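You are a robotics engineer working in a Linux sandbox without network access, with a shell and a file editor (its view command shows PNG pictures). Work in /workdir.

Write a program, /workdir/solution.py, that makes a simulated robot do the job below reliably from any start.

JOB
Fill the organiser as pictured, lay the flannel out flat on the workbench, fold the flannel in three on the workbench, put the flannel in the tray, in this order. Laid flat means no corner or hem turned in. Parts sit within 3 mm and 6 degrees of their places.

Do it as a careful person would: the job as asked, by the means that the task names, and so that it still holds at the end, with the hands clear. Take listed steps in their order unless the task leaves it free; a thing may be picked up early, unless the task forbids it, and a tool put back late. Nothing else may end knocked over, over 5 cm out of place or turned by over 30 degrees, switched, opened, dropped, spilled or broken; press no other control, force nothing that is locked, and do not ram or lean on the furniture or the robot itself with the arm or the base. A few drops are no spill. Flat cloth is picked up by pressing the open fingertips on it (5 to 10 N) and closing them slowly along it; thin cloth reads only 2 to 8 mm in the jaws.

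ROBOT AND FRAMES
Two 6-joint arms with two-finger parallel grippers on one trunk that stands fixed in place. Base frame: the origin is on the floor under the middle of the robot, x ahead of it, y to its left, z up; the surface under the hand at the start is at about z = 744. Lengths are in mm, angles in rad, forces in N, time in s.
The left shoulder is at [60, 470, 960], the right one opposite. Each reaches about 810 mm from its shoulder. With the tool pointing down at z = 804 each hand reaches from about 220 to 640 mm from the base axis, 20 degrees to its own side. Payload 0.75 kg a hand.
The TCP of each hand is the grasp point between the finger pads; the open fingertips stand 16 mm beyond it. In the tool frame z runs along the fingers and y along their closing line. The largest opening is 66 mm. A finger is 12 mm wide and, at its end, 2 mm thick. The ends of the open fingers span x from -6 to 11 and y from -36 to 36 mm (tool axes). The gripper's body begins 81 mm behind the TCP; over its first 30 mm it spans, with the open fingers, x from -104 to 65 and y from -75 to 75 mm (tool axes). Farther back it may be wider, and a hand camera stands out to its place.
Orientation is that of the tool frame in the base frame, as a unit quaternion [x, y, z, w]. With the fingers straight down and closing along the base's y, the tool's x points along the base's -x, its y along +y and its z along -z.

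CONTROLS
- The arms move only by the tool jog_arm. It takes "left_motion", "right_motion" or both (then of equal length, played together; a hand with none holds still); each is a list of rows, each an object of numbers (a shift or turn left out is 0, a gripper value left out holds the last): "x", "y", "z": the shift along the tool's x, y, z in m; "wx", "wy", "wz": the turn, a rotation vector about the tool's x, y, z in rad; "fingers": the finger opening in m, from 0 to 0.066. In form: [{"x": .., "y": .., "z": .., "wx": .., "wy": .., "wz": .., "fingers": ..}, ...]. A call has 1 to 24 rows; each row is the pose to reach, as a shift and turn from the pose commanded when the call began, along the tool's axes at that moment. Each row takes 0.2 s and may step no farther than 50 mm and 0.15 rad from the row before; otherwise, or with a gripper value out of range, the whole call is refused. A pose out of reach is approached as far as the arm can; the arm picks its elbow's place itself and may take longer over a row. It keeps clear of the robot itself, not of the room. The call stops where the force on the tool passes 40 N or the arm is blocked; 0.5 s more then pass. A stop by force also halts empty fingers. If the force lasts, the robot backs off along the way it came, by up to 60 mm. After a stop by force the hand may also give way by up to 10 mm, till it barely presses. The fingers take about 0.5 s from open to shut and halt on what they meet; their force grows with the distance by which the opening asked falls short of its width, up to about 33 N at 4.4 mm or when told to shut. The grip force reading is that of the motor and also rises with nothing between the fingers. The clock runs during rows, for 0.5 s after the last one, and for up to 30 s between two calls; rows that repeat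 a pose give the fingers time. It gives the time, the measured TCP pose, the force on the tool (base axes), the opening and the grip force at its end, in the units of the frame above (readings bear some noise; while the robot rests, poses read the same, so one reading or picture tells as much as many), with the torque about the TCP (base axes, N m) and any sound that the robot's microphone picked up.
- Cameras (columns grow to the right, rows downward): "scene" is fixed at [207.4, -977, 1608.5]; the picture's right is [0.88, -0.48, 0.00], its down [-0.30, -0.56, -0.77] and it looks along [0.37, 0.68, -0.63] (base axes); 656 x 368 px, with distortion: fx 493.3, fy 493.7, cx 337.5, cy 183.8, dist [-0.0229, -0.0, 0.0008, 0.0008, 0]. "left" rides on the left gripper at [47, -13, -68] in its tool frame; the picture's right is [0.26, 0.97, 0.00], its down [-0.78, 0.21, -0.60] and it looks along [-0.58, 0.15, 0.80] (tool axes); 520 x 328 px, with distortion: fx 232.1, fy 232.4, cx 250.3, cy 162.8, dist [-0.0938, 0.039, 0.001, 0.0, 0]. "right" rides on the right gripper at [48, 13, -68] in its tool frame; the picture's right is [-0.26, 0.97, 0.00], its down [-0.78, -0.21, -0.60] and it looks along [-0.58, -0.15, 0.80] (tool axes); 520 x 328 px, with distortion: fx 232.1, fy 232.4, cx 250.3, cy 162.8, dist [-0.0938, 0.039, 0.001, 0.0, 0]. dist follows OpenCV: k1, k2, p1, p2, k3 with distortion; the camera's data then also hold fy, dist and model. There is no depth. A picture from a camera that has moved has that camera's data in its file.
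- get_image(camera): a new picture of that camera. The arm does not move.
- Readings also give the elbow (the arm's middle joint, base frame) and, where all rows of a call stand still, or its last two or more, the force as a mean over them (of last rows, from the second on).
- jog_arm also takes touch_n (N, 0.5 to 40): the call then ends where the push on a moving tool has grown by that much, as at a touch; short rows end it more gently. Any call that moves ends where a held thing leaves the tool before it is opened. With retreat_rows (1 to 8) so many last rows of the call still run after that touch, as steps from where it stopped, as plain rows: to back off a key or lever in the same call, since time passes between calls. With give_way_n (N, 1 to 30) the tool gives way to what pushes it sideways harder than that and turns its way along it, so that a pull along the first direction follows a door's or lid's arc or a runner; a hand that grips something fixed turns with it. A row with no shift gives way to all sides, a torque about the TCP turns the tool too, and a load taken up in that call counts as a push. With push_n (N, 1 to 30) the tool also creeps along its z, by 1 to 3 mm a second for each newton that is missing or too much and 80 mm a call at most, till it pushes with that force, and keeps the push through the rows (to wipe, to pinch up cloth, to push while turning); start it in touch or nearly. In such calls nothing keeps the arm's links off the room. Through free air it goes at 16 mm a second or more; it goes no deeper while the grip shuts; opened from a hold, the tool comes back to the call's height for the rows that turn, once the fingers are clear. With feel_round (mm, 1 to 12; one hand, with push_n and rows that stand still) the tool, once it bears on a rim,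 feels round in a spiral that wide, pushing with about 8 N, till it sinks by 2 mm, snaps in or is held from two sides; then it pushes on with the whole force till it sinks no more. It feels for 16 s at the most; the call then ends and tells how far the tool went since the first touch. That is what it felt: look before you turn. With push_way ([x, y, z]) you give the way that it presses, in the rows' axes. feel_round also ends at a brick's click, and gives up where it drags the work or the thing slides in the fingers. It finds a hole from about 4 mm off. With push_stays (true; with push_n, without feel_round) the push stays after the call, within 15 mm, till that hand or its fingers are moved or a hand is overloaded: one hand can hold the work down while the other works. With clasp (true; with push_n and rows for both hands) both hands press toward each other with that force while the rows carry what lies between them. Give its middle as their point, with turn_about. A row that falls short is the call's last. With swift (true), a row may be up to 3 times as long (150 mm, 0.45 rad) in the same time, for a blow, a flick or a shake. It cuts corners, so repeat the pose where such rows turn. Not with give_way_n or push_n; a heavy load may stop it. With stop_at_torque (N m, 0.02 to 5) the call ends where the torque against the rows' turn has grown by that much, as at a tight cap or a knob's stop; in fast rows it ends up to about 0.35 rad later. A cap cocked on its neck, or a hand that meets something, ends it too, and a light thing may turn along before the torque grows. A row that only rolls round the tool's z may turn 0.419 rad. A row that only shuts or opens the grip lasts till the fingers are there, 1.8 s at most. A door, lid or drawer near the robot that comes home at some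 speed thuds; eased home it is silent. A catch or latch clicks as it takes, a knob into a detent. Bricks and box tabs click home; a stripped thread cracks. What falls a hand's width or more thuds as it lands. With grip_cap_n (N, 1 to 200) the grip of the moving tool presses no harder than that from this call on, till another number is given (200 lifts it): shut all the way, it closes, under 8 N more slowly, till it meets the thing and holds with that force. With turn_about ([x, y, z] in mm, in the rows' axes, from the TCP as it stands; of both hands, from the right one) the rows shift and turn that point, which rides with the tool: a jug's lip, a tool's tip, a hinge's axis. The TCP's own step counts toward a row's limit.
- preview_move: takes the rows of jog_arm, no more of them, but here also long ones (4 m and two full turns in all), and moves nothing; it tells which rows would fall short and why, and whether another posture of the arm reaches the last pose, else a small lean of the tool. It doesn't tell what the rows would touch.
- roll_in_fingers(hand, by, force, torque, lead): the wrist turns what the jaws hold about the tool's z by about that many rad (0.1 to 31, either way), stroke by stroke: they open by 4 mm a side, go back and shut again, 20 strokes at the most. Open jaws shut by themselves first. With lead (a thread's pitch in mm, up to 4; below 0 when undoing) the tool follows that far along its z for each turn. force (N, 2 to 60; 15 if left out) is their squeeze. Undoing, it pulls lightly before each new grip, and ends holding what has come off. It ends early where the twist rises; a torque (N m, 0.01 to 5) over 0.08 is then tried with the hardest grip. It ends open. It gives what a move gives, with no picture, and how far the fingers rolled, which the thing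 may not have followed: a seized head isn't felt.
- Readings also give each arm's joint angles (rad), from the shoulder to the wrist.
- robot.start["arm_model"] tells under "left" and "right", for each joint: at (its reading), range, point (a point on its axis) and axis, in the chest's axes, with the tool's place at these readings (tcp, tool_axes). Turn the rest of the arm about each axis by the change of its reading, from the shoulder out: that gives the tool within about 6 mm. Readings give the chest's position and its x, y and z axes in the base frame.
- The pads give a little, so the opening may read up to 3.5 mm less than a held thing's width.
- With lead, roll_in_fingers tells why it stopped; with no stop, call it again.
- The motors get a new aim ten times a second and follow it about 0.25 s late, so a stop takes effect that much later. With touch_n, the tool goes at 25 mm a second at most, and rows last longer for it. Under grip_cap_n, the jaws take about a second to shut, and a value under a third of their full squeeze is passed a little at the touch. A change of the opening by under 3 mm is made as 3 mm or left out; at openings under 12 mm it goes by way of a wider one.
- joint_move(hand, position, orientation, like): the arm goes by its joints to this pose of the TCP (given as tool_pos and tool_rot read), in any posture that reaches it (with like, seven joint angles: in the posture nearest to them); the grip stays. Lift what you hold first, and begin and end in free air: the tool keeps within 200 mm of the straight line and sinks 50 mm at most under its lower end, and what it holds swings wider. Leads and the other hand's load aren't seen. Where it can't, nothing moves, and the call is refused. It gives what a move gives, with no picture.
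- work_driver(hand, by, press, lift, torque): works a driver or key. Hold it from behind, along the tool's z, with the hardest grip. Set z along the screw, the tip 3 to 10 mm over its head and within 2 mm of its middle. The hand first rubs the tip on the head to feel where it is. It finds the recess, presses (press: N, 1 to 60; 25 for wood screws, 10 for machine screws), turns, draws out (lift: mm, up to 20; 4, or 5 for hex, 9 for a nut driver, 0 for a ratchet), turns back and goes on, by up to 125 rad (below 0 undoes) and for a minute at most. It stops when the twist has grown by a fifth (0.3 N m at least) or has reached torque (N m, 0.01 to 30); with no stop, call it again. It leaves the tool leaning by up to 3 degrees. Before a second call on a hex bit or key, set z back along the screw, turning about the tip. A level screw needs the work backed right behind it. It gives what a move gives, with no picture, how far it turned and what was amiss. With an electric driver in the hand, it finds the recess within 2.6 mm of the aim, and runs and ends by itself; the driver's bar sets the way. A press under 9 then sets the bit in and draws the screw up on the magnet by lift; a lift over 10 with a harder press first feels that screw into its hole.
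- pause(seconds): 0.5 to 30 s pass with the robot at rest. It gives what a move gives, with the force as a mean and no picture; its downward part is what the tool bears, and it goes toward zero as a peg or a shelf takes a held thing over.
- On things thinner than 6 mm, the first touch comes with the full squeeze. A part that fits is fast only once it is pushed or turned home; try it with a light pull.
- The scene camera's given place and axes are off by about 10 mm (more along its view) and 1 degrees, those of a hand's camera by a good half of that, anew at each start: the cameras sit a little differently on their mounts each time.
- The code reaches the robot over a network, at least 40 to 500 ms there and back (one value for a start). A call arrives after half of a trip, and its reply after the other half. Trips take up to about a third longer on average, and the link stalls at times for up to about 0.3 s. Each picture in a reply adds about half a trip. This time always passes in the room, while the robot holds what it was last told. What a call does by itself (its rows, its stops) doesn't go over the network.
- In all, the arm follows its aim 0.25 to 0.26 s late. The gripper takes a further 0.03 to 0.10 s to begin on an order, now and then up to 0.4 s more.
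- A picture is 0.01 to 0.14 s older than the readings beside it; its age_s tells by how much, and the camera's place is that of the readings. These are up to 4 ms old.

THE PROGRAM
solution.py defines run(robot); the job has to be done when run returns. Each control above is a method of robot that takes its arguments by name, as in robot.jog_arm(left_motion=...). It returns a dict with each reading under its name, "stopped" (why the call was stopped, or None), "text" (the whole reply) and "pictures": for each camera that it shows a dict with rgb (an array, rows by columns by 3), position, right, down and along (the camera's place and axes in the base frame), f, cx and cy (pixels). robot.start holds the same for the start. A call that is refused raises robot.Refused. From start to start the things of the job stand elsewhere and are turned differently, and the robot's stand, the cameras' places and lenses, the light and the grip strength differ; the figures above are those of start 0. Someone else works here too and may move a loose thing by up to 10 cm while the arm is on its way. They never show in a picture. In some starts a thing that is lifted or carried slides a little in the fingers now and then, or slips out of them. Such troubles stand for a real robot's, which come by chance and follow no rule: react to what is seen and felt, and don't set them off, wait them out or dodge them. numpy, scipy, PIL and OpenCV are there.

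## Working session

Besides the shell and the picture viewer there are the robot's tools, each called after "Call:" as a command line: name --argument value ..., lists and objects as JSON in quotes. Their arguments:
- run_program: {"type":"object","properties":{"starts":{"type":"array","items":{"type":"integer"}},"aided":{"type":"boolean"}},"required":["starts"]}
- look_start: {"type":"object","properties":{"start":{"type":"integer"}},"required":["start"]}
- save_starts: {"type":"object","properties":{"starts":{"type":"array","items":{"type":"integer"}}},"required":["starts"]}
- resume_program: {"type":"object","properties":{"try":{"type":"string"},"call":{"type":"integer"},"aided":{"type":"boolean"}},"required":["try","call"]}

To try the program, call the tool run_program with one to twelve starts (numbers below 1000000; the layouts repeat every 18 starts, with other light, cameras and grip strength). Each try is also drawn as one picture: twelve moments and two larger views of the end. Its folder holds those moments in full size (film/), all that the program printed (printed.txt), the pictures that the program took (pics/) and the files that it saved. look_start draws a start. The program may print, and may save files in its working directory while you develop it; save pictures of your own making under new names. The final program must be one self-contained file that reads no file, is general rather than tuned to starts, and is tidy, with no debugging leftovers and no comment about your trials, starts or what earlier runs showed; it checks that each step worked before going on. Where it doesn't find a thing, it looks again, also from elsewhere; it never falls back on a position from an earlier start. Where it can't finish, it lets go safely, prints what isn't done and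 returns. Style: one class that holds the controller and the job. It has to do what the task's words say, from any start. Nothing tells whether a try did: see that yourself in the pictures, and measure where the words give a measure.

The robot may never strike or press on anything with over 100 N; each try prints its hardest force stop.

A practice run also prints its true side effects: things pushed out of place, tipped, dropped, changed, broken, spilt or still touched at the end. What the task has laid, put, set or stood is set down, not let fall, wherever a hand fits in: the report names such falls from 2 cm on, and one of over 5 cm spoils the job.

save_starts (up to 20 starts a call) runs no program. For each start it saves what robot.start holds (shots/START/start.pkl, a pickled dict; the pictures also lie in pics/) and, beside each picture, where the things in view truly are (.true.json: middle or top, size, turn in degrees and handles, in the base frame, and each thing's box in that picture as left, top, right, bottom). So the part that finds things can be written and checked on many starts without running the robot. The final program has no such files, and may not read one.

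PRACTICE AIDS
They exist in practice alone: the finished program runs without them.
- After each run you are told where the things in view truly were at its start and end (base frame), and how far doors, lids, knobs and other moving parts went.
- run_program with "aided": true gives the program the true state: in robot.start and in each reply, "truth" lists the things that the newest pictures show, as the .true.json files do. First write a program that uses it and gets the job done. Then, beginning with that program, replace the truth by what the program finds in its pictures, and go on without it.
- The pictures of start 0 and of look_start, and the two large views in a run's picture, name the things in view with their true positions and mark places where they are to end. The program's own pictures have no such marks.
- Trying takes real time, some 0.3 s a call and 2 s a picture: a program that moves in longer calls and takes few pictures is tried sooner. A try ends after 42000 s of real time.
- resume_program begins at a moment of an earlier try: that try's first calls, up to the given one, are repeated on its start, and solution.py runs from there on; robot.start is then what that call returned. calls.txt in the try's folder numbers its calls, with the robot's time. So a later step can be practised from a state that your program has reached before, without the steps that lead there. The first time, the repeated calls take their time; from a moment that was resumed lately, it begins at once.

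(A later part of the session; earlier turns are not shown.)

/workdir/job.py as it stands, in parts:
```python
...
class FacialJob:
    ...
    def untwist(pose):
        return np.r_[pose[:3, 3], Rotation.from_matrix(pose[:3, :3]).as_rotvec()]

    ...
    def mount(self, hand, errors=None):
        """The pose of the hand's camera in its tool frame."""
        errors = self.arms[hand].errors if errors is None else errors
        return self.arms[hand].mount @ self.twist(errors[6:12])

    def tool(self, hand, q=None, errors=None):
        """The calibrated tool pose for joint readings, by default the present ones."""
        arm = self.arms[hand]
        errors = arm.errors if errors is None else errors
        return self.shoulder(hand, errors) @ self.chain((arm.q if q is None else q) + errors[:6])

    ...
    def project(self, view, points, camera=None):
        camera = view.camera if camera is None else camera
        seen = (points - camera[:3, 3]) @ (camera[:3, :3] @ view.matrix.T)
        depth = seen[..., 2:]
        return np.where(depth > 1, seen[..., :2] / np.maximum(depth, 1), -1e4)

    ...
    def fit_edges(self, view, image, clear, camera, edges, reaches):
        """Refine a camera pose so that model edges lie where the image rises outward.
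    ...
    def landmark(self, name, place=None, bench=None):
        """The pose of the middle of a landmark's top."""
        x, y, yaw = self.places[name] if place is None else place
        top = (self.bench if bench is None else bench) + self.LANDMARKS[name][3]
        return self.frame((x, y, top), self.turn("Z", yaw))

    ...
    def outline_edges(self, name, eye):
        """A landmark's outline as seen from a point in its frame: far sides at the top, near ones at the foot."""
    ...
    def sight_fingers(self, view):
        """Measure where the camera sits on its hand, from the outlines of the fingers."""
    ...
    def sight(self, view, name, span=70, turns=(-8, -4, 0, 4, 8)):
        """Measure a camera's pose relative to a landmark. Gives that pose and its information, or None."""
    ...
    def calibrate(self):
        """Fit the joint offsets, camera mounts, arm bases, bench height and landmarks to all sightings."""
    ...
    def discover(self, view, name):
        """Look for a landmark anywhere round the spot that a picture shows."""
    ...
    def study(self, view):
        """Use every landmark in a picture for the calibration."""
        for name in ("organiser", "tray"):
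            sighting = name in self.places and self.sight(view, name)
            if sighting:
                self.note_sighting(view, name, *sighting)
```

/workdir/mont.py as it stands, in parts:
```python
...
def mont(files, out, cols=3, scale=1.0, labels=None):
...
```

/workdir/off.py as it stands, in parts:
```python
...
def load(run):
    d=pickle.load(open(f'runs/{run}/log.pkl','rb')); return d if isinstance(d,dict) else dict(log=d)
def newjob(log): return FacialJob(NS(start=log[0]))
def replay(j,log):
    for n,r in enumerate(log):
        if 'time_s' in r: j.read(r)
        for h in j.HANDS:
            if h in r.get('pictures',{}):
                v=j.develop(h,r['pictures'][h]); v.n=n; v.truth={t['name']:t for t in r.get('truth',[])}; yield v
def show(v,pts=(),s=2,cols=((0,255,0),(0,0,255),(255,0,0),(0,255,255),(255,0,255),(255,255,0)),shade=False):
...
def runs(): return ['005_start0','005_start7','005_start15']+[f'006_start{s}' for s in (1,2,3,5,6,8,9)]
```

```bash
cd /workdir && cat src/30_pictures.py src/40_calib.py
```

```text
    # ------------------------------------------------------------------ pictures

    BENCH_TINT = np.array([6.0, -14.0])
    BENCH_LEVEL = 180.0
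    BORDER = 14

    @staticmethod
    def tint(rgb):
        """Red and blue against green, in per cent on a log scale."""
        logs = np.log(np.maximum(rgb, 0) + 6)
        return 100 * (logs[..., ::2] - logs[..., 1:2])

    def look(self, hand):
        return self.develop(hand, self.robot.get_image(camera=hand)["pictures"][hand])

    def develop(self, hand, picture):
        """Straighten a hand's picture and balance its colours on the bench top."""
        arm = self.arms[hand]
        raw = np.asarray(picture["rgb"], np.float32)
        lens = np.array([[picture["f"], 0, picture["cx"]], [0, picture.get("fy", picture["f"]), picture["cy"]],
                         [0, 0, 1]])
        matrix = lens + [[0, 0, self.BORDER], [0, 0, self.BORDER], [0, 0, 0]]
        size = (raw.shape[1] + 2 * self.BORDER, raw.shape[0] + 2 * self.BORDER)
        maps = cv2.initUndistortRectifyMap(lens, np.array(picture.get("dist", [0] * 5), float), None, matrix,
                                           size, cv2.CV_32FC1)
        rgb = cv2.remap(raw, *maps, cv2.INTER_CUBIC, borderMode=cv2.BORDER_REPLICATE).clip(0, 255)
        framed = cv2.remap(np.ones(raw.shape[:2], np.float32), *maps, cv2.INTER_LINEAR) > 0.99

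        patches = cv2.resize(raw, None, fx=0.25, fy=0.25, interpolation=cv2.INTER_AREA).reshape(-1, 3)
        red, blue = self.tint(patches).T
        beige = (patches[:, 1] > 105) & (blue < -4) & (red - blue > 6) & (red - blue < 33) & (np.abs(red - 6) < 10)
        unclipped = patches[beige & (patches.max(1) < 235)]
        if len(unclipped) > 600:
            arm.casts.append(np.median(self.tint(unclipped), axis=0) - self.BENCH_TINT)
        if beige.sum() > 300:
            arm.level = np.median(patches[beige, 1])
        cast = np.median(arm.casts[:9], axis=0) if arm.casts else np.zeros(2)
        rgb *= (np.exp(-np.insert(cast, 1, 0) / 100) * self.BENCH_LEVEL / arm.level).astype(np.float32)

        rgb = cv2.GaussianBlur(rgb, (0, 0), 0.6)
        tint = self.tint(cv2.GaussianBlur(rgb, (0, 0), 0.6))
        view = SimpleNamespace(hand=hand, q=arm.q, opening=arm.opening, matrix=matrix, rgb=rgb, grey=rgb.mean(2),
                               red=tint[..., 0].copy(), blue=tint[..., 1].copy(), framed=framed)
        self.locate_view(view)
        return view

    def locate_view(self, view):
        """Work out where a picture was taken from, and which of its pixels the fingers leave clear."""
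        view.camera = self.tool(view.hand, view.q) @ self.mount(view.hand)
        hidden = (~view.framed).astype(np.uint8)
        blade = [(-2, 0, 17), (8, 0, 17), (8, 2.5, 17), (-27, 7, -54), (22, 7, -54), (22, 33, -54), (-27, 33, -54)]
        root = [(17, 20, -24), (18, 32, -28), (21, 43, -42), (23, 45, -56), (-40, 45, -80), (-40, -6, -80),
                (-20, 40, -30), (0, -6, -75)]
        for side, corners in itertools.product((-1, 1), (blade, root)):
            points = (np.array(corners) + [0, view.opening / 2, 0]) * [1, side, 1]
            pixels = self.project(view, points, self.mount(view.hand))
            cv2.fillConvexPoly(hidden, cv2.convexHull(np.round(pixels).astype(np.int32)), 1)
        view.clear = 1 - cv2.dilate(hidden, np.ones((5, 5), np.uint8)).astype(np.float32)

    def project(self, view, points, camera=None):
        camera = view.camera if camera is None else camera
        seen = (points - camera[:3, 3]) @ (camera[:3, :3] @ view.matrix.T)
        depth = seen[..., 2:]
        return np.where(depth > 1, seen[..., :2] / np.maximum(depth, 1), -1e4)

    def rays(self, view, pixels):
        pixels = np.asarray(pixels, float)
        flat = np.concatenate([pixels, np.ones(pixels.shape[:-1] + (1,))], -1)
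        return self.unit(flat @ (view.camera[:3, :3] @ inv(view.matrix)).T)

    @staticmethod
    def sample(image, pixels):
        """Image values at pixels of any array shape; zero outside of the image."""
        flat = np.clip(pixels, -1e4, 1e4).reshape(-1, 2).astype(np.float32)
        padded = np.resize(flat, (len(flat) // 1024 + 1, 1024, 2))
        values = cv2.remap(image, padded, None, cv2.INTER_LINEAR)
        return values.reshape((-1,) + image.shape[2:])[:len(flat)].reshape(pixels.shape[:-1] + image.shape[2:])

    @classmethod
    def grid(cls, pose, half, step):
        """A raster of points in a pose's x-y plane, indexed by x and then y."""
        x, y = (np.arange(-int(h / step), int(h / step) + 1) * step for h in np.broadcast_to(half, 2))
        return cls.apply(pose, np.stack(np.meshgrid(x, y, [0.0], indexing="ij"), -1)[:, :, 0])

    def across(self, view, camera, points, along, outward):
        """The pixels of points on edges and the directions in which one crosses these edges outward."""
        pixels = self.project(view, points, camera)
        normals = self.unit((self.project(view, points + 0.1 * along, camera) - pixels)[:, ::-1] * [-1, 1])
        out = self.project(view, points + 0.1 * outward, camera) - pixels
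        return pixels, normals * np.sign((normals * out).sum(1))[:, None]

    @staticmethod
    def peaks(strength, offsets):
        """For each row, the offset of its greatest value, and that value (0 if it lies at an end)."""
        best = strength.argmax(1)
        inner, rows = best.clip(1, len(offsets) - 2), np.arange(len(best))
        before, peak, after = (strength[rows, inner + k] for k in (-1, 0, 1))
        share = 0.5 * (before - after) / np.minimum(before - 2 * peak + after, -1e-6)
        return offsets[inner] + share.clip(-1, 1) * (offsets[1] - offsets[0]), np.where(best == inner, peak, 0)

    def fit_edges(self, view, image, clear, camera, edges, reaches):
        """Refine a camera pose so that model edges lie where the image rises outward.

        Gives the pose, its information, and the count and the share of clear edge points that fit.
        """
        spread = np.array([20, 20, 20, 0.08, 0.08, 0.08])
        change = np.zeros(6)
        for reach in reaches:
            pixels, normals = self.across(view, camera @ self.twist(change), *edges)
            offsets = np.arange(-reach - 1, reach + 1.1, 0.5)
            lines = pixels[:, None] + normals[:, None] * offsets[:, None]
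            values, usable = self.sample(image, lines), self.sample(clear, lines) > 0.99
            found, rise = self.peaks((values[:, 2:] - values[:, :-2]) * (usable[:, 2:] & usable[:, :-2]),
                                     offsets[1:-1])
            in_view = usable[:, np.abs(offsets) <= 2].all(1)
            use = in_view & (rise > 3)
            targets = pixels + normals * found[:, None]

            def misfit(x):
                moved = self.project(view, edges[0][use], camera @ self.twist(x))
                return ((moved - targets[use]) * normals[use]).sum(1) / (0.2 * reach)

            change, information = self.solve(misfit, change, 1.2, spread)
        count = int((np.abs(misfit(change)) < 1.6).sum())
        return camera @ self.twist(change), information, count, count / max(in_view.sum(), 1)

    def vantage(self, hand, target, distance, yaw, pitch):
        """A reachable tool pose whose camera sees the target above the gap between the fingers."""
        spot = self.apply(self.mount(hand), self.unit(np.array([0, -0.2, 1])))
        eye = self.mount(hand)[:3, 3]
        outward = self.unit(np.r_[(target - self.arms[hand].shoulder[:3, 3])[:2], 0])
        for lean in range(0, 120, 4):
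            leaning = Rotation.from_rotvec(np.cross(outward, [0, 0, 1]) * np.radians(min(lean, 32 + pitch / 2)))
            rotation = leaning.as_matrix() @ self.downward(yaw, pitch)
            farther = distance + 5 * max(lean - 32 - pitch / 2, 0)
            pose = self.frame(target - rotation @ (eye + (spot - eye) * farther), rotation)
            if self.reaches(hand, pose):
                return pose
        return None

    # ------------------------------------------------------------------ calibration

    # Half length, half width, and the heights of foot and top over the bench.
    LANDMARKS = {"organiser": (63.5, 103.5, 8.0, 34.0), "board": (170.0, 120.0, 0.0, 8.0),
                 "tray": (150.0, 105.0, 0.0, 20.0)}
    # The holes in the leaflet's order: x and y on the organiser's top, and the half width.
    HOLES = {"cleanser": (30, 66, 19.55), "toner": (30, 0, 17.7), "serum": (30, -66, 14.1),
             "clay pot": (-30, 66, 25.6), "cup": (-30, 0, 23.75), "eye balm": (-30, -66, 17.15)}

    def landmark(self, name, place=None, bench=None):
        """The pose of the middle of a landmark's top."""
        x, y, yaw = self.places[name] if place is None else place
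        top = (self.bench if bench is None else bench) + self.LANDMARKS[name][3]
        return self.frame((x, y, top), self.turn("Z", yaw))

    def finger_edges(self, opening):
        rows = []
        for side in (-1, 1):
            half = 0.507 * opening
            rows += [(x, side * half, 16.7, 1, 0, 0, 0, -side, 0) for x in np.linspace(-0.5, 6.5, 8)]
            rows += [(-1.95 - 0.355 * d, side * (half - 0.05 + 0.0977 * d), 16.7 - d, -0.355, side * 0.0977, -1,
                      0, -side, 0) for d in np.linspace(3, 50, 16)]
            rows += [(7.92 + 0.203 * d, side * (half + 2.1 + 0.431 * d), 16.7 - d, 0.203, side * 0.431, -1,
                      1, 0, 0) for d in np.linspace(3, 42, 16)]
        return np.split(np.array(rows), 3, axis=1)

    def hole_edges(self, names):
        angles = np.radians(np.arange(5, 360, 10))
        outward = np.c_[np.cos(angles), np.sin(angles), 0 * angles]
        points, normals = [], []
        for name in names:
            x, y, half = self.HOLES[name]
            rim, out = outward, outward
            if name == "toner":
                rim = outward / np.abs(outward).max(1, keepdims=True)
                rim = rim[np.abs(rim).sum(1) < 1.9]
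                out = np.trunc(rim * 1.001)
            points.append(rim * half + [x, y, 0])
            normals.append(out)
        normals = np.concatenate(normals)
        return np.concatenate(points), np.cross([0, 0, 1], normals), normals

    def outline_edges(self, name, eye):
        """A landmark's outline as seen from a point in its frame: far sides at the top, near ones at the foot."""
        half_x, half_y, foot, top = self.LANDMARKS[name]
        half = np.array([half_x, half_y, 0])
        rows = []
        for out in np.array([(1, 0, 0), (0, 1, 0), (-1, 0, 0), (0, -1, 0)]):
            along = np.cross([0, 0, 1], out)
            height = foot - top if (eye - half * out) @ out > 0 else 0
            rows += [np.r_[half * (out + share * along) + [0, 0, height], along, out]
                     for share in np.linspace(-0.85, 0.85, 28)]
        return np.split(np.array(rows), 3, axis=1)

    def likeness(self, view, name):
        """From -1 to 1, how much each pixel has a landmark's colour."""
        warmth = view.red - view.blue
        if name == "organiser":
            margins = [(warmth - 33) / 6, (-view.blue - 18) / 4]
        elif name == "board":
            margins = [(6 - warmth) / 6, (20 - view.blue) / 5, (12 - np.abs(view.red + 3)) / 4, (view.grey - 85) / 15,
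                       (185 - view.grey) / 10]
        else:
            margins = [np.maximum((8 - warmth) / 6, (70 - view.grey) / 10), (25 - view.blue) / 5,
                       (150 - view.grey) / 15]
        return np.clip(np.min(margins, axis=0), -1, 1)

    def search(self, views, name, guess, span, turns):
        """The best place near a guess for a rectangle of a landmark's colour, and the share of it that is seen."""
        step = 3.0
        half = np.array(self.LANDMARKS[name][:2])
        inner, outer = (tuple(2 * int((h + rim) / step) + 1 for h in half[::-1]) for rim in (0, 18))
        images = [self.likeness(view, name) * view.clear for view in views]
        best = (-np.inf, None, 0)
        for yaw in turns:
            pose = guess @ self.frame(rotation=self.turn("Z", yaw))
            points = self.grid(pose, half + span + 18, step)
            votes = np.clip(sum(self.sample(image, self.project(view, points))
                                for view, image in zip(views, images)), -1, 1)
            inside, around = (cv2.boxFilter(votes, -1, size, normalize=False, borderType=cv2.BORDER_CONSTANT)
                              for size in (inner, outer))
            score = np.where(norm(points - guess[:3, 3], axis=-1) < span, inside - 2 * (around - inside), -np.inf)
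            at = np.unravel_index(score.argmax(), score.shape)
            if score[at] > best[0]:
                best = (score[at], self.frame(points[at], pose[:3, :3]), inside[at] / np.prod(inner))
        return best[1:]

    def sight_fingers(self, view):
        """Measure where the camera sits on its hand, from the outlines of the fingers."""
        edges, mount = self.finger_edges(view.opening), self.arms[view.hand].mount
        normals = self.across(view, mount, *edges)[1]
        shifts = np.array(list(itertools.product(np.arange(-18, 18.1, 1.5), repeat=3)))
        pixels = self.project(view, edges[0] - shifts[:, None], mount)
        light = np.log(cv2.GaussianBlur(view.grey, (0, 0), 1.5) + 15)
        contrast = self.sample(light, pixels + 3 * normals) - self.sample(light, pixels - 3 * normals)
        guess = self.frame(shifts[contrast.clip(-0.7, 0.7).sum(1).argmax()]) @ mount
        camera, information, count, _ = self.fit_edges(view, view.grey, view.framed.astype(np.float32), guess,
                                                       edges, (6, 4, 2, 2))
        if count > 50:
            self.note_sighting(view, "fingers", camera, information)

    def sight(self, view, name, span=70, turns=(-8, -4, 0, 4, 8)):
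        """Measure a camera's pose relative to a landmark. Gives that pose and its information, or None."""
        pose, share = self.search([view], name, self.landmark(name), span, turns)
        if share < 0.35:
            return None
        camera = inv(pose) @ view.camera
        outside = -cv2.GaussianBlur(self.likeness(view, name), (0, 0), 1.0) * 20
        outline = self.outline_edges(name, camera[:3, 3])
        camera = self.fit_edges(view, outside, view.clear, camera, outline, (12, 8, 5))[0]
        if name == "organiser":
            wood = view.clear * (cv2.dilate(outside, np.ones((3, 3))) < 10)
            holes = self.hole_edges([part for part in self.HOLES if part not in self.seated])
            fit = self.fit_edges(view, view.grey, wood, camera, holes, (6, 4, 3, 2, 2))
        else:
            fit = self.fit_edges(view, view.grey, view.clear, camera, outline, (4, 3, 2, 2))
        return fit[:2] if fit[2] > 55 and fit[3] > 0.6 else None

    def note_sighting(self, view, name, camera, information):
        """Keep a measurement, allowing for the noise of the readings, and calibrate anew."""
        noise = np.diag(np.array([0.35, 0.35, 0.35, 0.002, 0.002, 0.002]) ** 2) * (0.2 if name == "fingers" else 1)
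        weight = np.linalg.cholesky(inv(inv(information + 1e-6 * np.eye(6)) + noise)).T
        self.sightings.append(SimpleNamespace(hand=view.hand, q=view.q, name=name, camera=camera, weight=weight))
        self.calibrate()
        self.locate_view(view)

    def calibrate(self):
        """Fit the joint offsets, camera mounts, arm bases, bench height and landmarks to all sightings."""
        names = [name for name in self.places if any(s.name == name for s in self.sightings)]
        spread = np.r_[np.radians([1.2, 1.2, 1.5, 3, 3, 3]), [5] * 3, np.radians([0.5] * 3), [3] * 3,
                       np.radians([0.3] * 2)]
        known = np.concatenate([np.zeros(34), [self.bench]] + [self.places[name] for name in names])

        def unpack(x):
            x = x + known
            return dict(zip(self.HANDS, (x[:17], x[17:34]))), x[34], dict(zip(names, x[35:].reshape(-1, 3)))

        def misfit(x):
            errors, bench, places = unpack(x)
            rows = []
            for s in self.sightings:
                camera = self.mount(s.hand, errors[s.hand])
                if s.name != "fingers":
                    landmark = self.landmark(s.name, places[s.name], bench)
                    camera = inv(landmark) @ self.tool(s.hand, s.q, errors[s.hand]) @ camera
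                rows.append(s.weight @ self.untwist(inv(s.camera) @ camera))
            return np.concatenate(rows)

        start = np.concatenate([self.arms[hand].errors for hand in self.HANDS] + [np.zeros(len(known) - 34)])
        x, _ = self.solve(misfit, start, 3.0, np.r_[spread, spread, [15.0] * (len(known) - 34)])
        errors, self.bench, places = unpack(x)
        self.places.update(places)
        for hand in self.HANDS:
            self.arms[hand].errors = errors[hand]

    def discover(self, view, name):
        """Look for a landmark anywhere round the spot that a picture shows."""
        ray = self.rays(view, view.matrix[:2, 2])
        spot = view.camera[:3, 3] + ray * (self.bench - view.camera[2, 3]) / ray[2]
        pose, share = self.search([view], name, self.landmark(name, (*spot[:2], 0)), 330, range(-90, 90, 6))
        for flip in (0, 180):
            self.places[name] = np.r_[pose[:2, 3], self.bearing(pose[:, 0]) + flip]
            sighting = self.sight(view, name, 20)
            if sighting:
                self.note_sighting(view, name, *sighting)
                return True
        del self.places[name]
        return False

    def study(self, view):
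        """Use every landmark in a picture for the calibration."""
        for name in ("organiser", "tray"):
            sighting = name in self.places and self.sight(view, name)
            if sighting:
                self.note_sighting(view, name, *sighting)
```

```bash
cd /workdir && cat build.py dev.py off.py e1.py t3.py lib.py tab.py mont.py
```

```text
"""build.py                 -> final solution.py
   build.py exp.py [run mark] -> dev solution (dev.py + exp.py's main(job)); with run/mark embeds the state for resume_program"""
import sys,glob,pickle,base64,zlib
body=''.join(open(f).read() for f in sorted(glob.glob('src/*.py'))).rstrip()+'\n'
open('job.py','w').write(body)
if len(sys.argv)==1:
    open('solution.py','w').write(body+'\n\ndef run(robot):\n    FacialJob(robot).run()\n')
elif sys.argv[1]!='-':
    s=body+open('dev.py').read()+open(sys.argv[1]).read()
    if len(sys.argv)>2:
        n,st=pickle.load(open(f'runs/{sys.argv[2]}/log.pkl','rb'))['marks'][sys.argv[3]]
        s+=f'\nSTATE={base64.b64encode(zlib.compress(pickle.dumps(st)))!r}\n'; print('resume at call',n)
    open('solution.py','w').write(s); compile(s,'s','exec')

import pickle, copy, time, traceback, base64, zlib
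np.set_printoptions(precision=1, suppress=True, linewidth=200)
class Rec:
    """Logs every call with a snapshot of the controller."""
    def __init__(s, robot):
        s.r = robot; s.start = robot.start; s.Refused = robot.Refused; s.log = [dict(robot.start)]; s.job = None; s.marks = {}
    def __getattr__(s, name):
        def call(**kw):
            r = getattr(s.r, name)(**kw); d = dict(r); d['call'] = (name, kw); d['cpu'] = time.process_time(); s.log.append(d)
            if r.get('stopped'): print(f'   [call {len(s.log)-1}] STOPPED', r['stopped'])
            return r
        return call
class Dev(FacialJob):
    def n(s): return len(s.robot.log) - 1
    def say(s, *a): print(f'[{s.n()}]', *a)
    def mark(s, name):
        s.robot.marks[name] = (s.n(), copy.deepcopy({k: v for k, v in s.__dict__.items() if k not in ('robot', 'views', 'keep')})); s.say('MARK', name)
    def truth(s):
        D = {}
        for r in s.robot.log:
            for t in r.get('truth', []): D[t['name']] = t
        return D
STATE = None
def run(robot):
    import io, contextlib
    rec = Rec(robot)
    if STATE:
        job = Dev.__new__(Dev); job.robot = rec; job.__dict__.update(pickle.loads(zlib.decompress(base64.b64decode(STATE)))); job.views = []
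    else:
        job = Dev(rec)
    job.keep = []
    with open('out.txt', 'w') as f, contextlib.redirect_stdout(f):
        try: main(job)
        except Exception: print(traceback.format_exc())
    pickle.dump(dict(log=rec.log, marks=rec.marks, keep=job.keep), open('log.pkl', 'wb'))
import pickle,sys,time,numpy as np,cv2
from types import SimpleNamespace as NS
from numpy.linalg import inv,norm
from job import FacialJob
from tab import truth
from mont import mont
np.set_printoptions(precision=1,suppress=True,linewidth=200)
def load(run):
    d=pickle.load(open(f'runs/{run}/log.pkl','rb')); return d if isinstance(d,dict) else dict(log=d)
def newjob(log): return FacialJob(NS(start=log[0]))
def replay(j,log):
    for n,r in enumerate(log):
        if 'time_s' in r: j.read(r)
        for h in j.HANDS:
            if h in r.get('pictures',{}):
                v=j.develop(h,r['pictures'][h]); v.n=n; v.truth={t['name']:t for t in r.get('truth',[])}; yield v
def show(v,pts=(),s=2,cols=((0,255,0),(0,0,255),(255,0,0),(0,255,255),(255,0,255),(255,255,0)),shade=False):
    im=v.rgb[...,::-1].clip(0,255)
    if shade: im=im+(1-v.clear[...,None])*[0,0,60]
    im=cv2.resize(im.clip(0,255).astype(np.uint8),None,fx=s,fy=s,interpolation=cv2.INTER_CUBIC)
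    for k,P in enumerate(pts):
        for u,w in np.reshape(P,(-1,2)):
            x,y=int(round((u+.5)*s-.5)),int(round((w+.5)*s-.5))
            if 0<=x<im.shape[1] and 0<=y<im.shape[0]: im[y:y+1+(s>3),x:x+1+(s>3)]=cols[k%len(cols)]
    return im
def runs(): return ['005_start0','005_start7','005_start15']+[f'006_start{s}' for s in (1,2,3,5,6,8,9)]
def vantage(j,h,target,dist,yaw,pitch,v=-0.2):
    R=j.downward(yaw,pitch); m=j.mount(h)
    return j.frame(np.array(target)-R@j.apply(m,j.unit(np.array([0,v,1.]))*dist),R)
def main(j):
    D=j.truth(); b=np.array(D['facial kit board']['centre']); O=b+[95,0,30]; tr=np.array((D.get('tray') or {'centre':D['cloth tray']['top']})['centre']); fl=np.array(D['flannel']['centre'])
    def see(h,M):
        if not j.reaches(h,M): j.say('no reach',h,M[:3,3],j.joints(h,M)); return
        j.move(h,M); j.say(h,M[:3,3],j.untwist(inv(M)@j.tool(h))*[1,1,1,57,57,57]); j.robot.get_image(camera=h)
    j.travel({'left':[j.frame((430,380,1030),j.downward(0,25))],'right':[j.frame((400,-290,1030),j.downward(0,20))]})
    for h in j.HANDS: j.robot.get_image(camera=h)
    h='left'
    for t,d,y,p in [(O,260,90,20),(O,250,0,25),(O,330,0,-15),(O,260,-80,20),(O,260,-150,20),(b+[-80,30,30],300,-150,0),(b+[-80,30,30],300,-80,0),(b+[-80,-50,30],320,0,20),(b+[-80,110,30],320,0,20),(b+[-80,30,30],300,80,0),(fl,320,-30,10),(tr,450,-65,-15)]:
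        see(h,vantage(j,h,t,d,y,p))
    j.move(h,j.frame((300,600,1050),j.downward(20)))
    h='right'
    for t,d,y,p in [(tr,330,-70,25),(tr,330,10,15),(tr,350,10,-15),(tr,330,100,15),(fl,380,50,-5),(O,500,65,-35),(O,420,70,-25)]:
        see(h,vantage(j,h,t,d,y,p))
from off import *
from pnp import org
for run in runs()[3:]:
    log=load(run)['log']; j=newjob(log); s=int(run.split('start')[1]); t=time.time(); o=''
    for v in replay(j,log):
        k=len(j.sightings)
        if v.n<=3: j.sight_fingers(v)
        if v.n==0: continue
        name='organiser' if v.hand=='left' else 'tray'
        if name not in j.places: j.discover(v,name)
        else: j.study(v)
        o+=f' {v.hand[0].upper()}'+''.join(x.name[0] for x in j.sightings[k:])
        if s==3 and v.n==2: cv2.imwrite('tmp/a.png',show(v,shade=True))
    D=truth(s); O=org(s); print(s,o,'%.0fs'%(time.time()-t))
    print('  z',round(j.bench-D['workbench']['top'][2],1),'org',j.places['organiser']-[*O[:2,3],j.bearing(O[:,0])],'tray',j.places.get('tray',np.zeros(3))-[*(D['tray']['centre'] if 'tray' in D else D['cloth tray']['top'])[:2],(D.get('tray') or D['cloth tray'])['yaw']+90])
    print('  ',[ (x.name[0],round(norm(x.weight@j.untwist(inv(x.camera)@(np.eye(4) if x.name=='fingers' else inv(j.landmark(x.name))@j.tool(x.hand,x.q))@j.mount(x.hand))))) for x in j.sightings].__repr__().replace("('","").replace("', ","").replace("),",""))
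    for h in j.HANDS: print('  ',j.arms[h].errors*np.r_[[57.3]*6,1,1,1,[57.3]*3,1,1,1,57.3,57.3])
import numpy as np, cv2, pickle
from scipy.spatial.transform import Rotation as Rot
from scipy.optimize import least_squares
from scipy.ndimage import map_coordinates
np.set_printoptions(precision=2,suppress=True,linewidth=200)
def T(R=None,p=None):
    M=np.eye(4)
    if R is not None: M[:3,:3]=R
    if p is not None: M[:3,3]=p
    return M
def X(v): return T(Rot.from_rotvec(v[3:6]).as_matrix(),v[:3])
def V(M): return np.r_[M[:3,3],Rot.from_matrix(M[:3,:3]).as_rotvec()]
def Vd(M): v=V(M); v[3:]=np.degrees(v[3:]); return v
inv=np.linalg.inv
def ap(M,P): return np.asarray(P)@M[:3,:3].T+M[:3,3]
def Rz(d): return Rot.from_euler('z',d,degrees=True).as_matrix()
def campose(p):
    return T(Rot.from_matrix(np.c_[p['right'],p['down'],p['along']]).as_matrix(),p['position'])
def proj(p,C,P):
    Q=ap(inv(C),P); x=Q[...,0]/Q[...,2]; y=Q[...,1]/Q[...,2]
    k1,k2,p1,p2,k3=p['dist']; r=x*x+y*y; g=1+k1*r+k2*r*r
    return np.stack([p['f']*(x*g+2*p1*x*y+p2*(r+2*x*x))+p['cx'],p['fy']*(y*g+p1*(r+2*y*y)+2*p2*x*y)+p['cy']],-1)
def rays(p,C,uv):
    K=np.array([[p['f'],0,p['cx']],[0,p['fy'],p['cy']],[0,0,1]])
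    n=cv2.undistortPointsIter(np.asarray(uv,float).reshape(-1,1,2),K,np.array(p['dist'],float),None,None,(3,30,1e-9)).reshape(-1,2)
    return np.c_[n,np.ones(len(n))]@C[:3,:3].T
def onz(p,C,uv,z):
    d=rays(p,C,uv); return C[:3,3]+d*((z-C[2,3])/d[:,2])[:,None]
def tool(r,h): return T(Rot.from_quat(r[h+'_tool_rot']).as_matrix(),r[h+'_tool_pos'])
def views(log,h):
    out=[];last=None
    for r in log:
        if 'time_s' in r: last=r
        if h in r.get('pictures',{}): out.append((r['pictures'][h],last,r.get('truth')))
    return out
def samp(im,uv):
    return cv2.remap(im,uv[...,0].astype(np.float32),uv[...,1].astype(np.float32),cv2.INTER_LINEAR,borderMode=cv2.BORDER_REPLICATE)
def draw(p,pts,s=2,col=(0,255,0),im=None):
    if im is None: im=cv2.resize(p['rgb'][...,::-1],None,fx=s,fy=s,interpolation=cv2.INTER_CUBIC)
    for u,v in pts:
        x,y=int(round((u+.5)*s-.5)),int(round((v+.5)*s-.5))
        if 0<=x<im.shape[1] and 0<=y<im.shape[0]: im[y,x]=col
    return im
J=[0,1,3,4,5,6]
def fk(am,q,frames=False):
    M=T(None,[0,0,960.]); F=[]
    for k,j in enumerate(J):
        a=np.array(am['axis'][j]); a=a/np.linalg.norm(a); p=np.array(am['point'][j])
        F.append((ap(M,p),M[:3,:3]@a))
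        R=Rot.from_rotvec(a*(q[k]-am['at'][j])).as_matrix(); M=M@T(R,p-R@p)
    M=M@T(Rot.from_matrix(np.array(am['tool_axes']).T).as_matrix(),am['tcp'])
    return (M,F) if frames else M
def qs(r,h): return np.array(r[h+'_joint angles'])[J]
def ik(am,M,q):
    q=np.array(q,float)
    for _ in range(30):
        A,F=fk(am,q,True)
        e=np.r_[M[:3,3]-A[:3,3],Rot.from_matrix(M[:3,:3]@A[:3,:3].T).as_rotvec()*200]
        Jm=np.array([np.r_[np.cross(a,A[:3,3]-p),a*200] for p,a in F]).T
        d=np.linalg.solve(Jm.T@Jm+np.eye(6)*4,Jm.T@e); q+=d/max(1,abs(d).max()/.4)
        if abs(e).max()<1e-3: break
    return q
def edge(g,u,n,w,minc=4):
    s=np.arange(-w-1,w+1.01,.25); L=samp(g,u[:,None]+n[:,None]*s[:,None])
    D=L[:,4:]-L[:,:-4]; s=s[2:-2]; k=D.argmax(1); i=np.arange(len(k)); kk=k.clip(2,len(s)-3)
    a,b,c=D[i,kk-2],D[i,kk],D[i,kk+2]; off=s[kk]+.5*.5*(a-c)/np.minimum(a-2*b+c,-1e-6)
    ok=(k==kk)&(b>minc)&(u[:,0]>w)&(u[:,0]<g.shape[1]-1-w)&(u[:,1]>w)&(u[:,1]<g.shape[0]-1-w)
    return ok,u+n*off[:,None],L
def normals(p,C,P,Tn,N):
    u=proj(p,C,P); t=proj(p,C,P+Tn*.1)-u; o=proj(p,C,P+N*.1)-u
    n=np.c_[-t[:,1],t[:,0]]; n/=np.linalg.norm(n,axis=1)[:,None]; n*=np.sign((n*o).sum(1))[:,None]
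    return u,n
def gn(f,x,n=4,c=2.,eps=1e-4):
    x=np.array(x,float)
    for it in range(n):
        r=f(x); Jm=np.array([(f(x+eps*e)-r)/eps for e in np.eye(len(x))]).T; W=1/np.sqrt(1+(r/c)**2) if it else np.ones(len(r))
        x=x-np.linalg.solve(Jm.T@(Jm*W[:,None]),Jm.T@(r*W))
    r=f(x); return x,(c*c*(np.sqrt(1+(r/c)**2)-1)).sum()
import json,sys,pickle
def truth(s):
    T={}
    for c in ['scene','left','right']:
        for t in json.load(open(f'shots/{s}/pics/000_{c}.true.json'))['things']:
            T.setdefault(t['name'],t)
    return T
if __name__=='__main__':
  S=[int(a) for a in sys.argv[1:]] or range(18)
  names=set()
  for s in S: names|=set(truth(s))
  for n in sorted(names):
    print('==',n)
    for s in S:
        t=truth(s).get(n)
        if t: print(s,' '.join(f'{k}={v}' for k,v in t.items() if k not in('name','box')).replace('.0',''))
import sys, cv2, numpy as np
def mont(files, out, cols=3, scale=1.0, labels=None):
    ims=[cv2.imread(f) if isinstance(f,str) else f for f in files]
    ims=[cv2.resize(i,None,fx=scale,fy=scale,interpolation=cv2.INTER_CUBIC if scale>1 else cv2.INTER_AREA) for i in ims]
    h=max(i.shape[0] for i in ims); w=max(i.shape[1] for i in ims)
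    rows=(len(ims)+cols-1)//cols
    M=np.zeros((rows*h,cols*w,3),np.uint8)
    for k,i in enumerate(ims):
        r,c=divmod(k,cols)
        M[r*h:r*h+i.shape[0],c*w:c*w+i.shape[1]]=i
        if labels: cv2.putText(M,str(labels[k]),(c*w+4,r*h+16),0,0.5,(0,255,255),1)
    cv2.imwrite(out,M)
if __name__=='__main__':
    out=sys.argv[1]; cols=int(sys.argv[2]); scale=float(sys.argv[3]); fs=sys.argv[4:]
    mont(fs,out,cols,scale,['/'.join(f.split('/')[-3:]) for f in fs])
```

View /workdir/tmp/a.png

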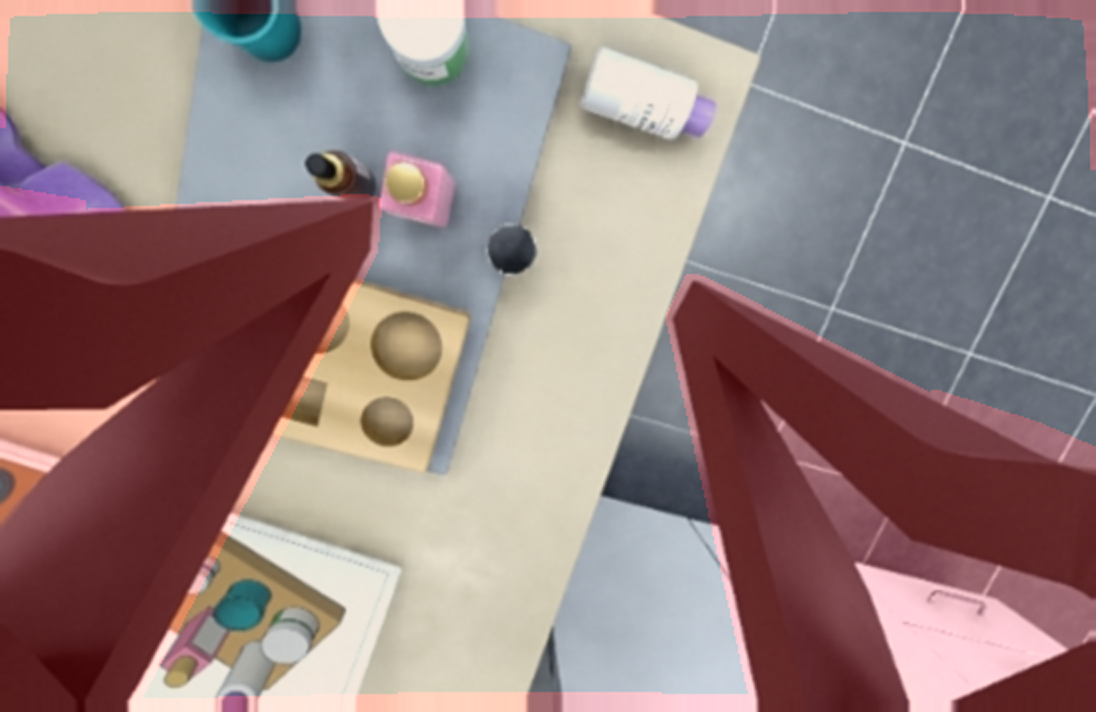

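View /workdir/start0/pics/000_scene.png

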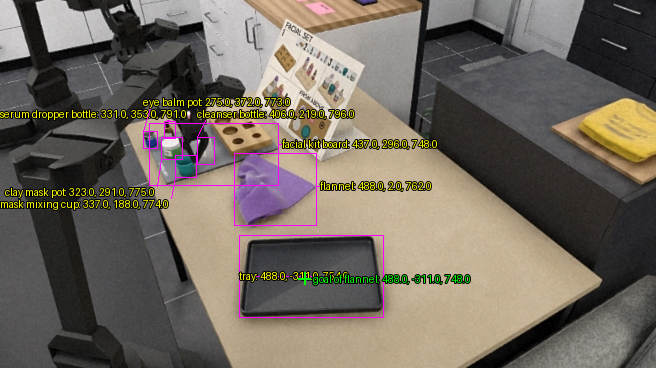

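```bash
cd /workdir && python3 tab.py 0 1 && ls runs && python3 -c "
import json
print(json.load(open('shots/0/pics/000_scene.true.json')))"
```

```text
== clay mask pot
0 centre=[323, 291, 775] size=[51, 51, 46] yaw=-88 tilt=0 foot_top_z=[752, 798]
1 centre=[282, 377, 771] size=[51, 51, 46] yaw=-84 tilt=0 foot_top_z=[748, 794]
== cleanser bottle
0 centre=[406, 219, 796] size=[38, 38, 88] yaw=-88 tilt=0 foot_top_z=[752, 840]
1 centre=[362, 408, 792] size=[38, 38, 88] yaw=-180 tilt=0 foot_top_z=[748, 836]
== cloth tray
0 top=[488, -311, 748] size=[202, 292] yaw=-115
1 top=[507, -285, 744] size=[202, 292] yaw=-109
== eye balm pot
0 centre=[275, 372, 773] size=[34, 34, 42] yaw=-168 tilt=0 foot_top_z=[752, 794]
1 centre=[244, 469, 769] size=[34, 34, 42] yaw=108 tilt=0 foot_top_z=[748, 790]
== facial kit board
0 centre=[437, 296, 748] size=[240, 340, 8] yaw=-88 tilt=0 foot_top_z=[744, 752]
1 centre=[397, 389, 744] size=[240, 340, 8] yaw=-84 tilt=0 foot_top_z=[740, 748]
== facial organiser
1 centre=[491, 399, 761] size=[208, 128, 26] yaw=-84 tilt=0 foot_top_z=[748, 774]
== flannel
0 centre=[488, 2, 762] corners=[[423, 27, 755], [421, -96, 764], [633, -32, 749], [526, 185, 755]] top_z=801 own_corners=[[511, -90, 747], [502, -19, 747], [526, 185, 755], [633, -32, 749]] lies_open=0.41
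1 centre=[467, 99, 757] corners=[[400, 120, 750], [406, -3, 760], [614, 74, 744], [492, 285, 751]] top_z=796 own_corners=[[495, 8, 743], [482, 79, 743], [492, 285, 751], [614, 74, 744]] lies_open=0.41
== mask mixing cup
0 centre=[337, 188, 774] size=[52, 51, 42] yaw=34 tilt=0 foot_top_z=[752, 795]
1 centre=[265, 289, 769] size=[52, 51, 42] yaw=-88 tilt=0 foot_top_z=[748, 791]
== rose toner flask
0 centre=[407, 470, 761] size=[34, 34, 84] yaw=-13 tilt=90 foot_top_z=[744, 778]
1 centre=[303, 448, 790] size=[34, 34, 84] yaw=-6 tilt=0 foot_top_z=[748, 832]
== serum dropper bottle
0 centre=[331, 353, 791] size=[27, 27, 78] yaw=-50 tilt=0 foot_top_z=[752, 830]
1 centre=[351, 550, 753] size=[27, 27, 78] yaw=-175 tilt=90 foot_top_z=[738, 769]
== tray
0 centre=[488, -311, 754] size=[210, 300, 20] yaw=-115 tilt=0 foot_top_z=[744, 764]
1 centre=[507, -285, 750] size=[210, 300, 20] yaw=-109 tilt=0 foot_top_z=[740, 760]
== workbench
0 top=[641, -41, 744] size=[1190, 790] yaw=-88
1 top=[622, 66, 740] size=[1190, 790] yaw=-84
002_start1
003_start4
004_start4
004_start7
005_start0
005_start15
005_start7
006_start1
006_start2
006_start3
006_start5
006_start6
006_start8
006_start9
{'time_s': 0.0, 'things': [{'name': 'cleanser bottle', 'centre': [406.0, 219.0, 796.0], 'size': [38.0, 38.0, 88.0], 'yaw': -88.0, 'tilt': 0, 'foot_top_z': [752.0, 840.0], 'box': [197, 137, 214, 164]}, {'name': 'rose toner flask', 'centre': [407.0, 470.0, 761.0], 'size': [34.0, 34.0, 84.0], 'yaw': -13.0, 'tilt': 90, 'foot_top_z': [744.0, 778.0]}, {'name': 'serum dropper bottle', 'centre': [331.0, 353.0, 791.0], 'size': [27.0, 27.0, 78.0], 'yaw': -50.0, 'tilt': 0, 'foot_top_z': [752.0, 830.0], 'box': [164, 121, 175, 138]}, {'name': 'clay mask pot', 'centre': [323.0, 291.0, 775.0], 'size': [51.0, 51.0, 46.0], 'yaw':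 -88.0, 'tilt': 0, 'foot_top_z': [752.0, 798.0], 'box': [161, 137, 182, 159]}, {'name': 'mask mixing cup', 'centre': [337.0, 188.0, 774.0], 'size': [52.0, 51.0, 42.0], 'yaw': 34.0, 'tilt': 0, 'foot_top_z': [752.0, 795.0], 'box': [175, 155, 196, 177]}, {'name': 'eye balm pot', 'centre': [275.0, 372.0, 773.0], 'size': [34.0, 34.0, 42.0], 'yaw': -168.0, 'tilt': 0, 'foot_top_z': [752.0, 794.0], 'box': [143, 131, 157, 148]}, {'name': 'flannel', 'centre': [488.0, 2.0, 762.0], 'corners': [[423.0, 27.0, 755.0], [421.0, -96.0, 764.0], [633.0, -32.0, 749.0], [526.0, 185.0, 755.0]], 'top_z': 801.0, 'own_corners': [[511.0, -90.0, 747.0], [502.0, -19.0, 747.0], [526.0, 185.0, 755.0], [633.0, -32.0, 749.0]], 'lies_open': 0.41, 'box': [234, 153, 316, 225]}, {'name': 'workbench', 'top': [641.0, -41.0, 744.0], 'size': [1190.0, 790.0], 'yaw': -88.0}, {'name': 'cloth tray', 'top': [488.0, -311.0, 748.0], 'size': [202.0, 292.0], 'yaw': -115.0}, {'name': 'tray', 'centre': [488.0, -311.0, 754.0], 'size': [210.0, 300.0, 20.0], 'yaw': -115.0, 'tilt': 0, 'foot_top_z': [744.0, 764.0], 'box': [239, 235, 383, 317]}, {'name': 'facial kit board', 'centre': [437.0, 296.0, 748.0], 'size': [240.0, 340.0, 8.0], 'yaw': -88.0, 'tilt': 0, 'foot_top_z': [744.0, 752.0], 'box': [149, 123, 278, 185]}]}
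```

```bash
cd /workdir && cat > t4.py <<'E'
from off import *
ims=[]
for run in ['006_start1','006_start2']:
    log=load(run)['log']; j=newjob(log)
    for v in replay(j,log):
        if v.hand=='left': continue
        if v.n<=3: j.sight_fingers(v)
        if v.n==0: continue
        if 'tray' not in j.places: j.discover(v,'tray')
        r=j.sight(v,'tray')
        if r:
            e=j.outline_edges('tray',r[0][:3,3])
            v.rgb=255*(v.rgb/255)**.6
            px=j.project(v,e[0],r[0]); im=show(v,[px],s=4)
            c=np.clip(px,[0,0],[547,355]); a=np.maximum(c.min(0)-10,0).astype(int)*4; b=(c.max(0)+10).astype(int)*4
            ims.append(im[a[1]:b[1],a[0]:b[0]])
print(len(ims))
mont([ims[k] for k in (1,2,3,4)],'tmp/a.png',2,0.75)
E
python3 t4.py
```

```text
10
```

View /workdir/tmp/a.png

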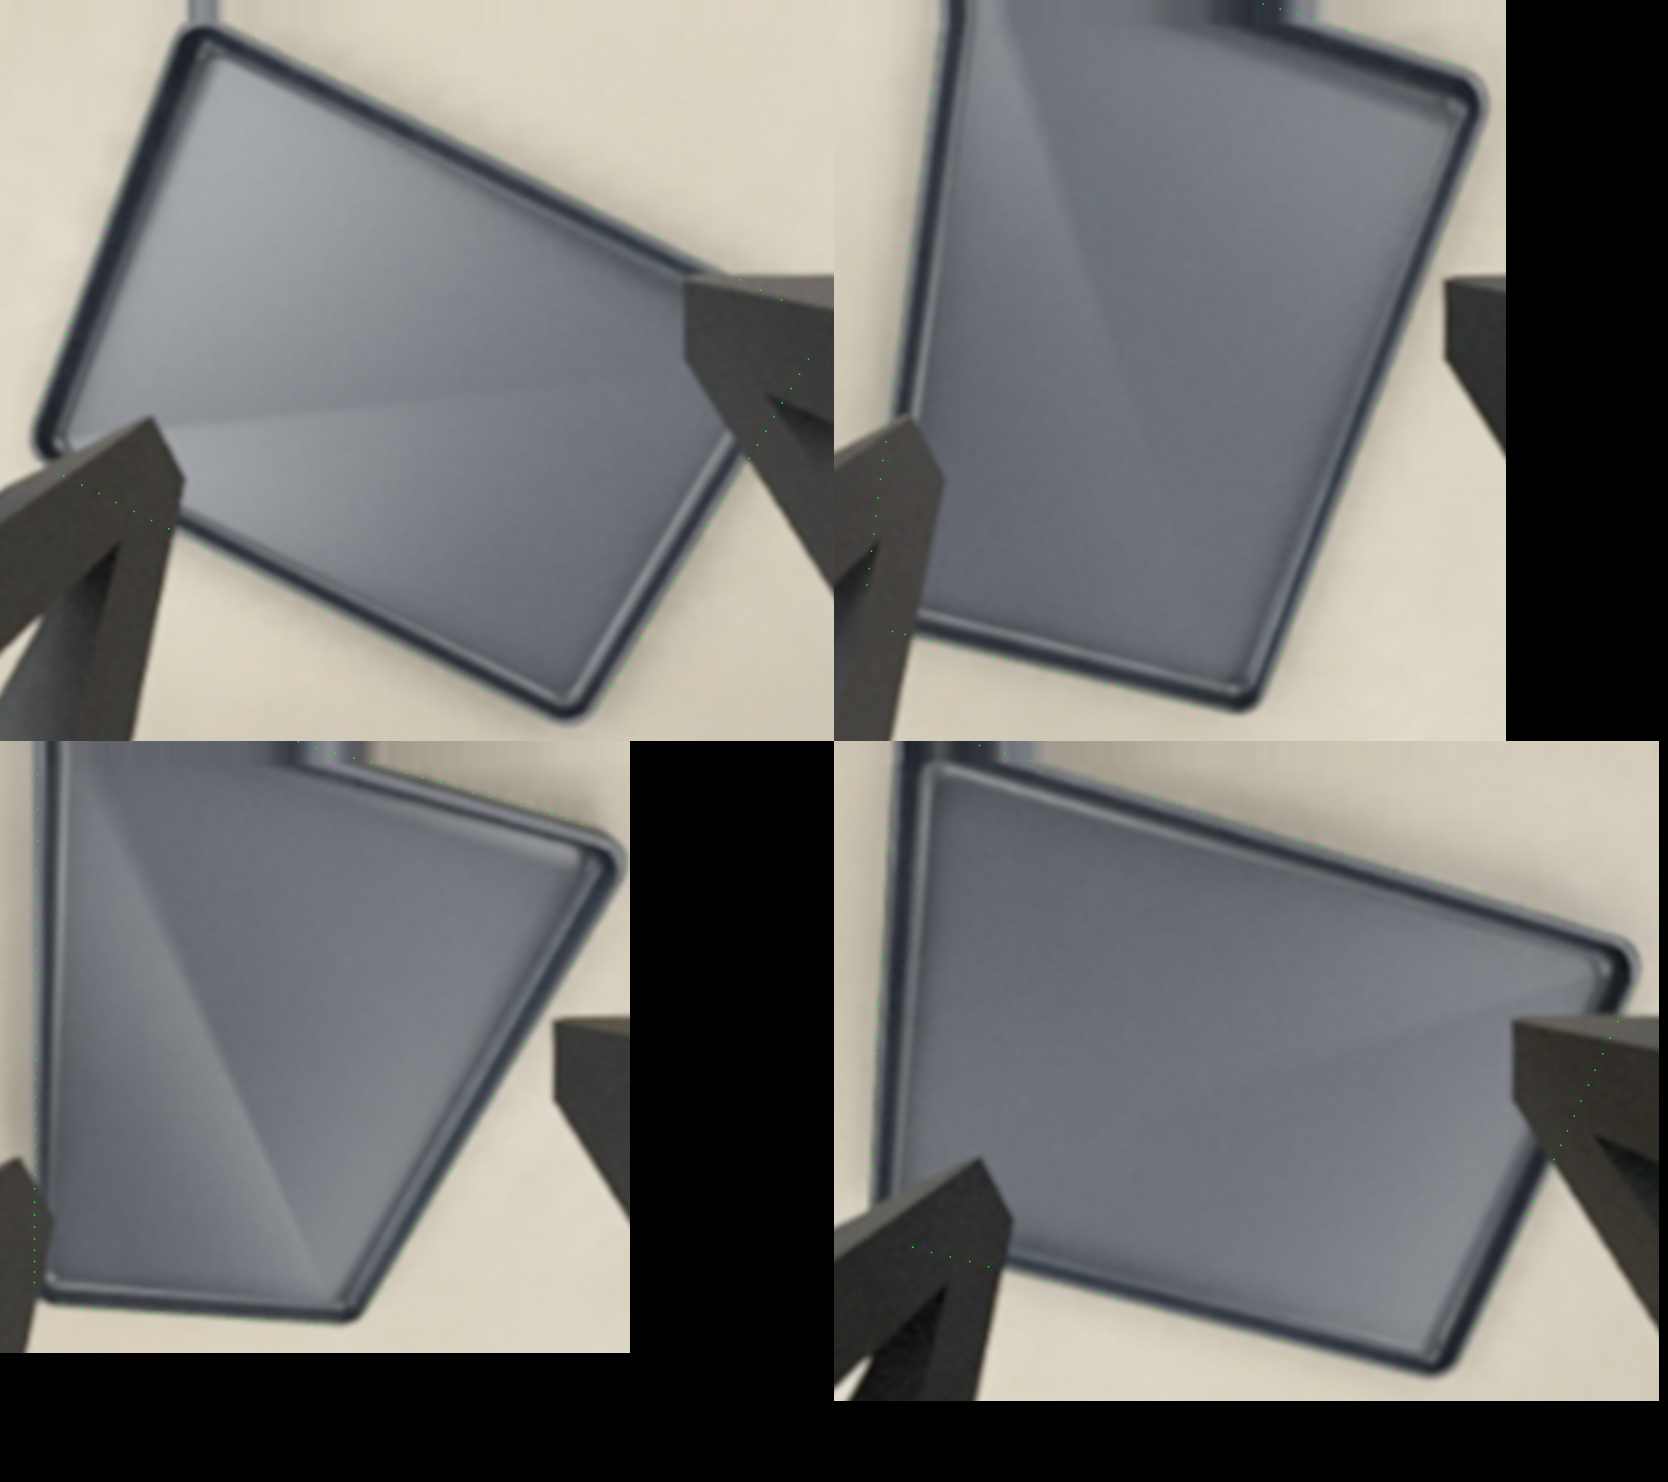

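```bash
cd /workdir && cat > t5.py <<'E'
from off import *
from scipy.optimize import least_squares
def edges(p,eye):
    hx,hy,r,inset=p; half=np.array([hx,hy,0]); rows=[]
    for out in np.array([(1,0,0),(0,1,0),(-1,0,0),(0,-1,0)]):
        along=np.cross([0,0,1],out)
        c=np.array([half@abs(out)-r,-r]); e=np.array([eye@out,eye[2]]); d=(e-c)/norm(e-c); n=np.array([d[1],-d[0]])
        a=c+r*n; f=np.array([half@abs(out)-inset,-20])
        if (f-a)@n>0: a=f
        rows+=[np.r_[out*a[0]+half*share*along+[0,0,a[1]],along,out] for share in np.linspace(-.85,.85,28)]
    return np.split(np.array(rows),3,axis=1)
data=[]
for run in runs()[3:]:
    log=load(run)['log']; j=newjob(log); V=[]
    for v in replay(j,log):
        if v.n<=3: j.sight_fingers(v)
        if v.n==0: continue
        k=len(j.sightings)
        name='organiser' if v.hand=='left' else 'tray'
        if name not in j.places: j.discover(v,name)
        else: j.study(v)
        V+=[(v,s,s.camera) for s in j.sightings[k:] if s.name=='tray']
    data.append((j,V)); print(run,len(V),len(j.sightings),flush=True)
def res(j,name): return [x.weight@j.untwist(inv(x.camera)@(np.eye(4) if x.name=='fingers' else inv(j.landmark(x.name))@j.tool(x.hand,x.q))@j.mount(x.hand)) for x in j.sightings if name in x.name]
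noise=np.diag(np.array([0.35,0.35,0.35,0.002,0.002,0.002])**2)
def f(p):
    R=[];sh=[];T=[]
    for j,V in data:
        for v,s,c in V:
            s.camera,inf,n,share=j.fit_edges(v,v.grey,v.clear,c,edges(p,c[:3,3]),(4,3,2,2)); sh.append(share)
        j.calibrate(); R+=res(j,''); T+=res(j,'tray')
    print(np.array(p).round(2).tolist(),round(np.mean(sh),3),np.percentile(norm(T,axis=1),[25,50,75,90,100]),flush=True)
    return np.concatenate(R)
for p in [(150,105,0,0),(150,105,3,8),(150,105,3,4),(152,107,3,6),(152,107,3,10),(149,104,3,8),(150,105,2,8),(150,105,4,12)]: f(p)
E
python3 t5.py
```

```text
006_start1 5 22
006_start2 6 22
006_start3 5 9
006_start5 3 17
006_start6 7 24
006_start8 7 22
006_start9 0 14
[150, 105, 0, 0] 0.908 [ 2.8  3.6  6.4  9.6 18.5]
[150, 105, 3, 8] 0.907 [ 3.2  4.   5.   6.  15.2]
[150, 105, 3, 4] 0.906 [ 3.1  3.7  5.8  6.6 15.2]
[152, 107, 3, 6] 0.89 [ 3.1  4.9  9.  11.1 21.4]
[152, 107, 3, 10] 0.889 [ 3.1  4.2  7.1 10.8 21.6]
[149, 104, 3, 8] 0.903 [ 4.   4.6  6.   7.9 12.7]
[150, 105, 2, 8] 0.91 [ 2.7  3.6  4.9  6.2 15.8]
[150, 105, 4, 12] 0.907 [ 3.2  4.1  6.2  6.7 14.9]
```

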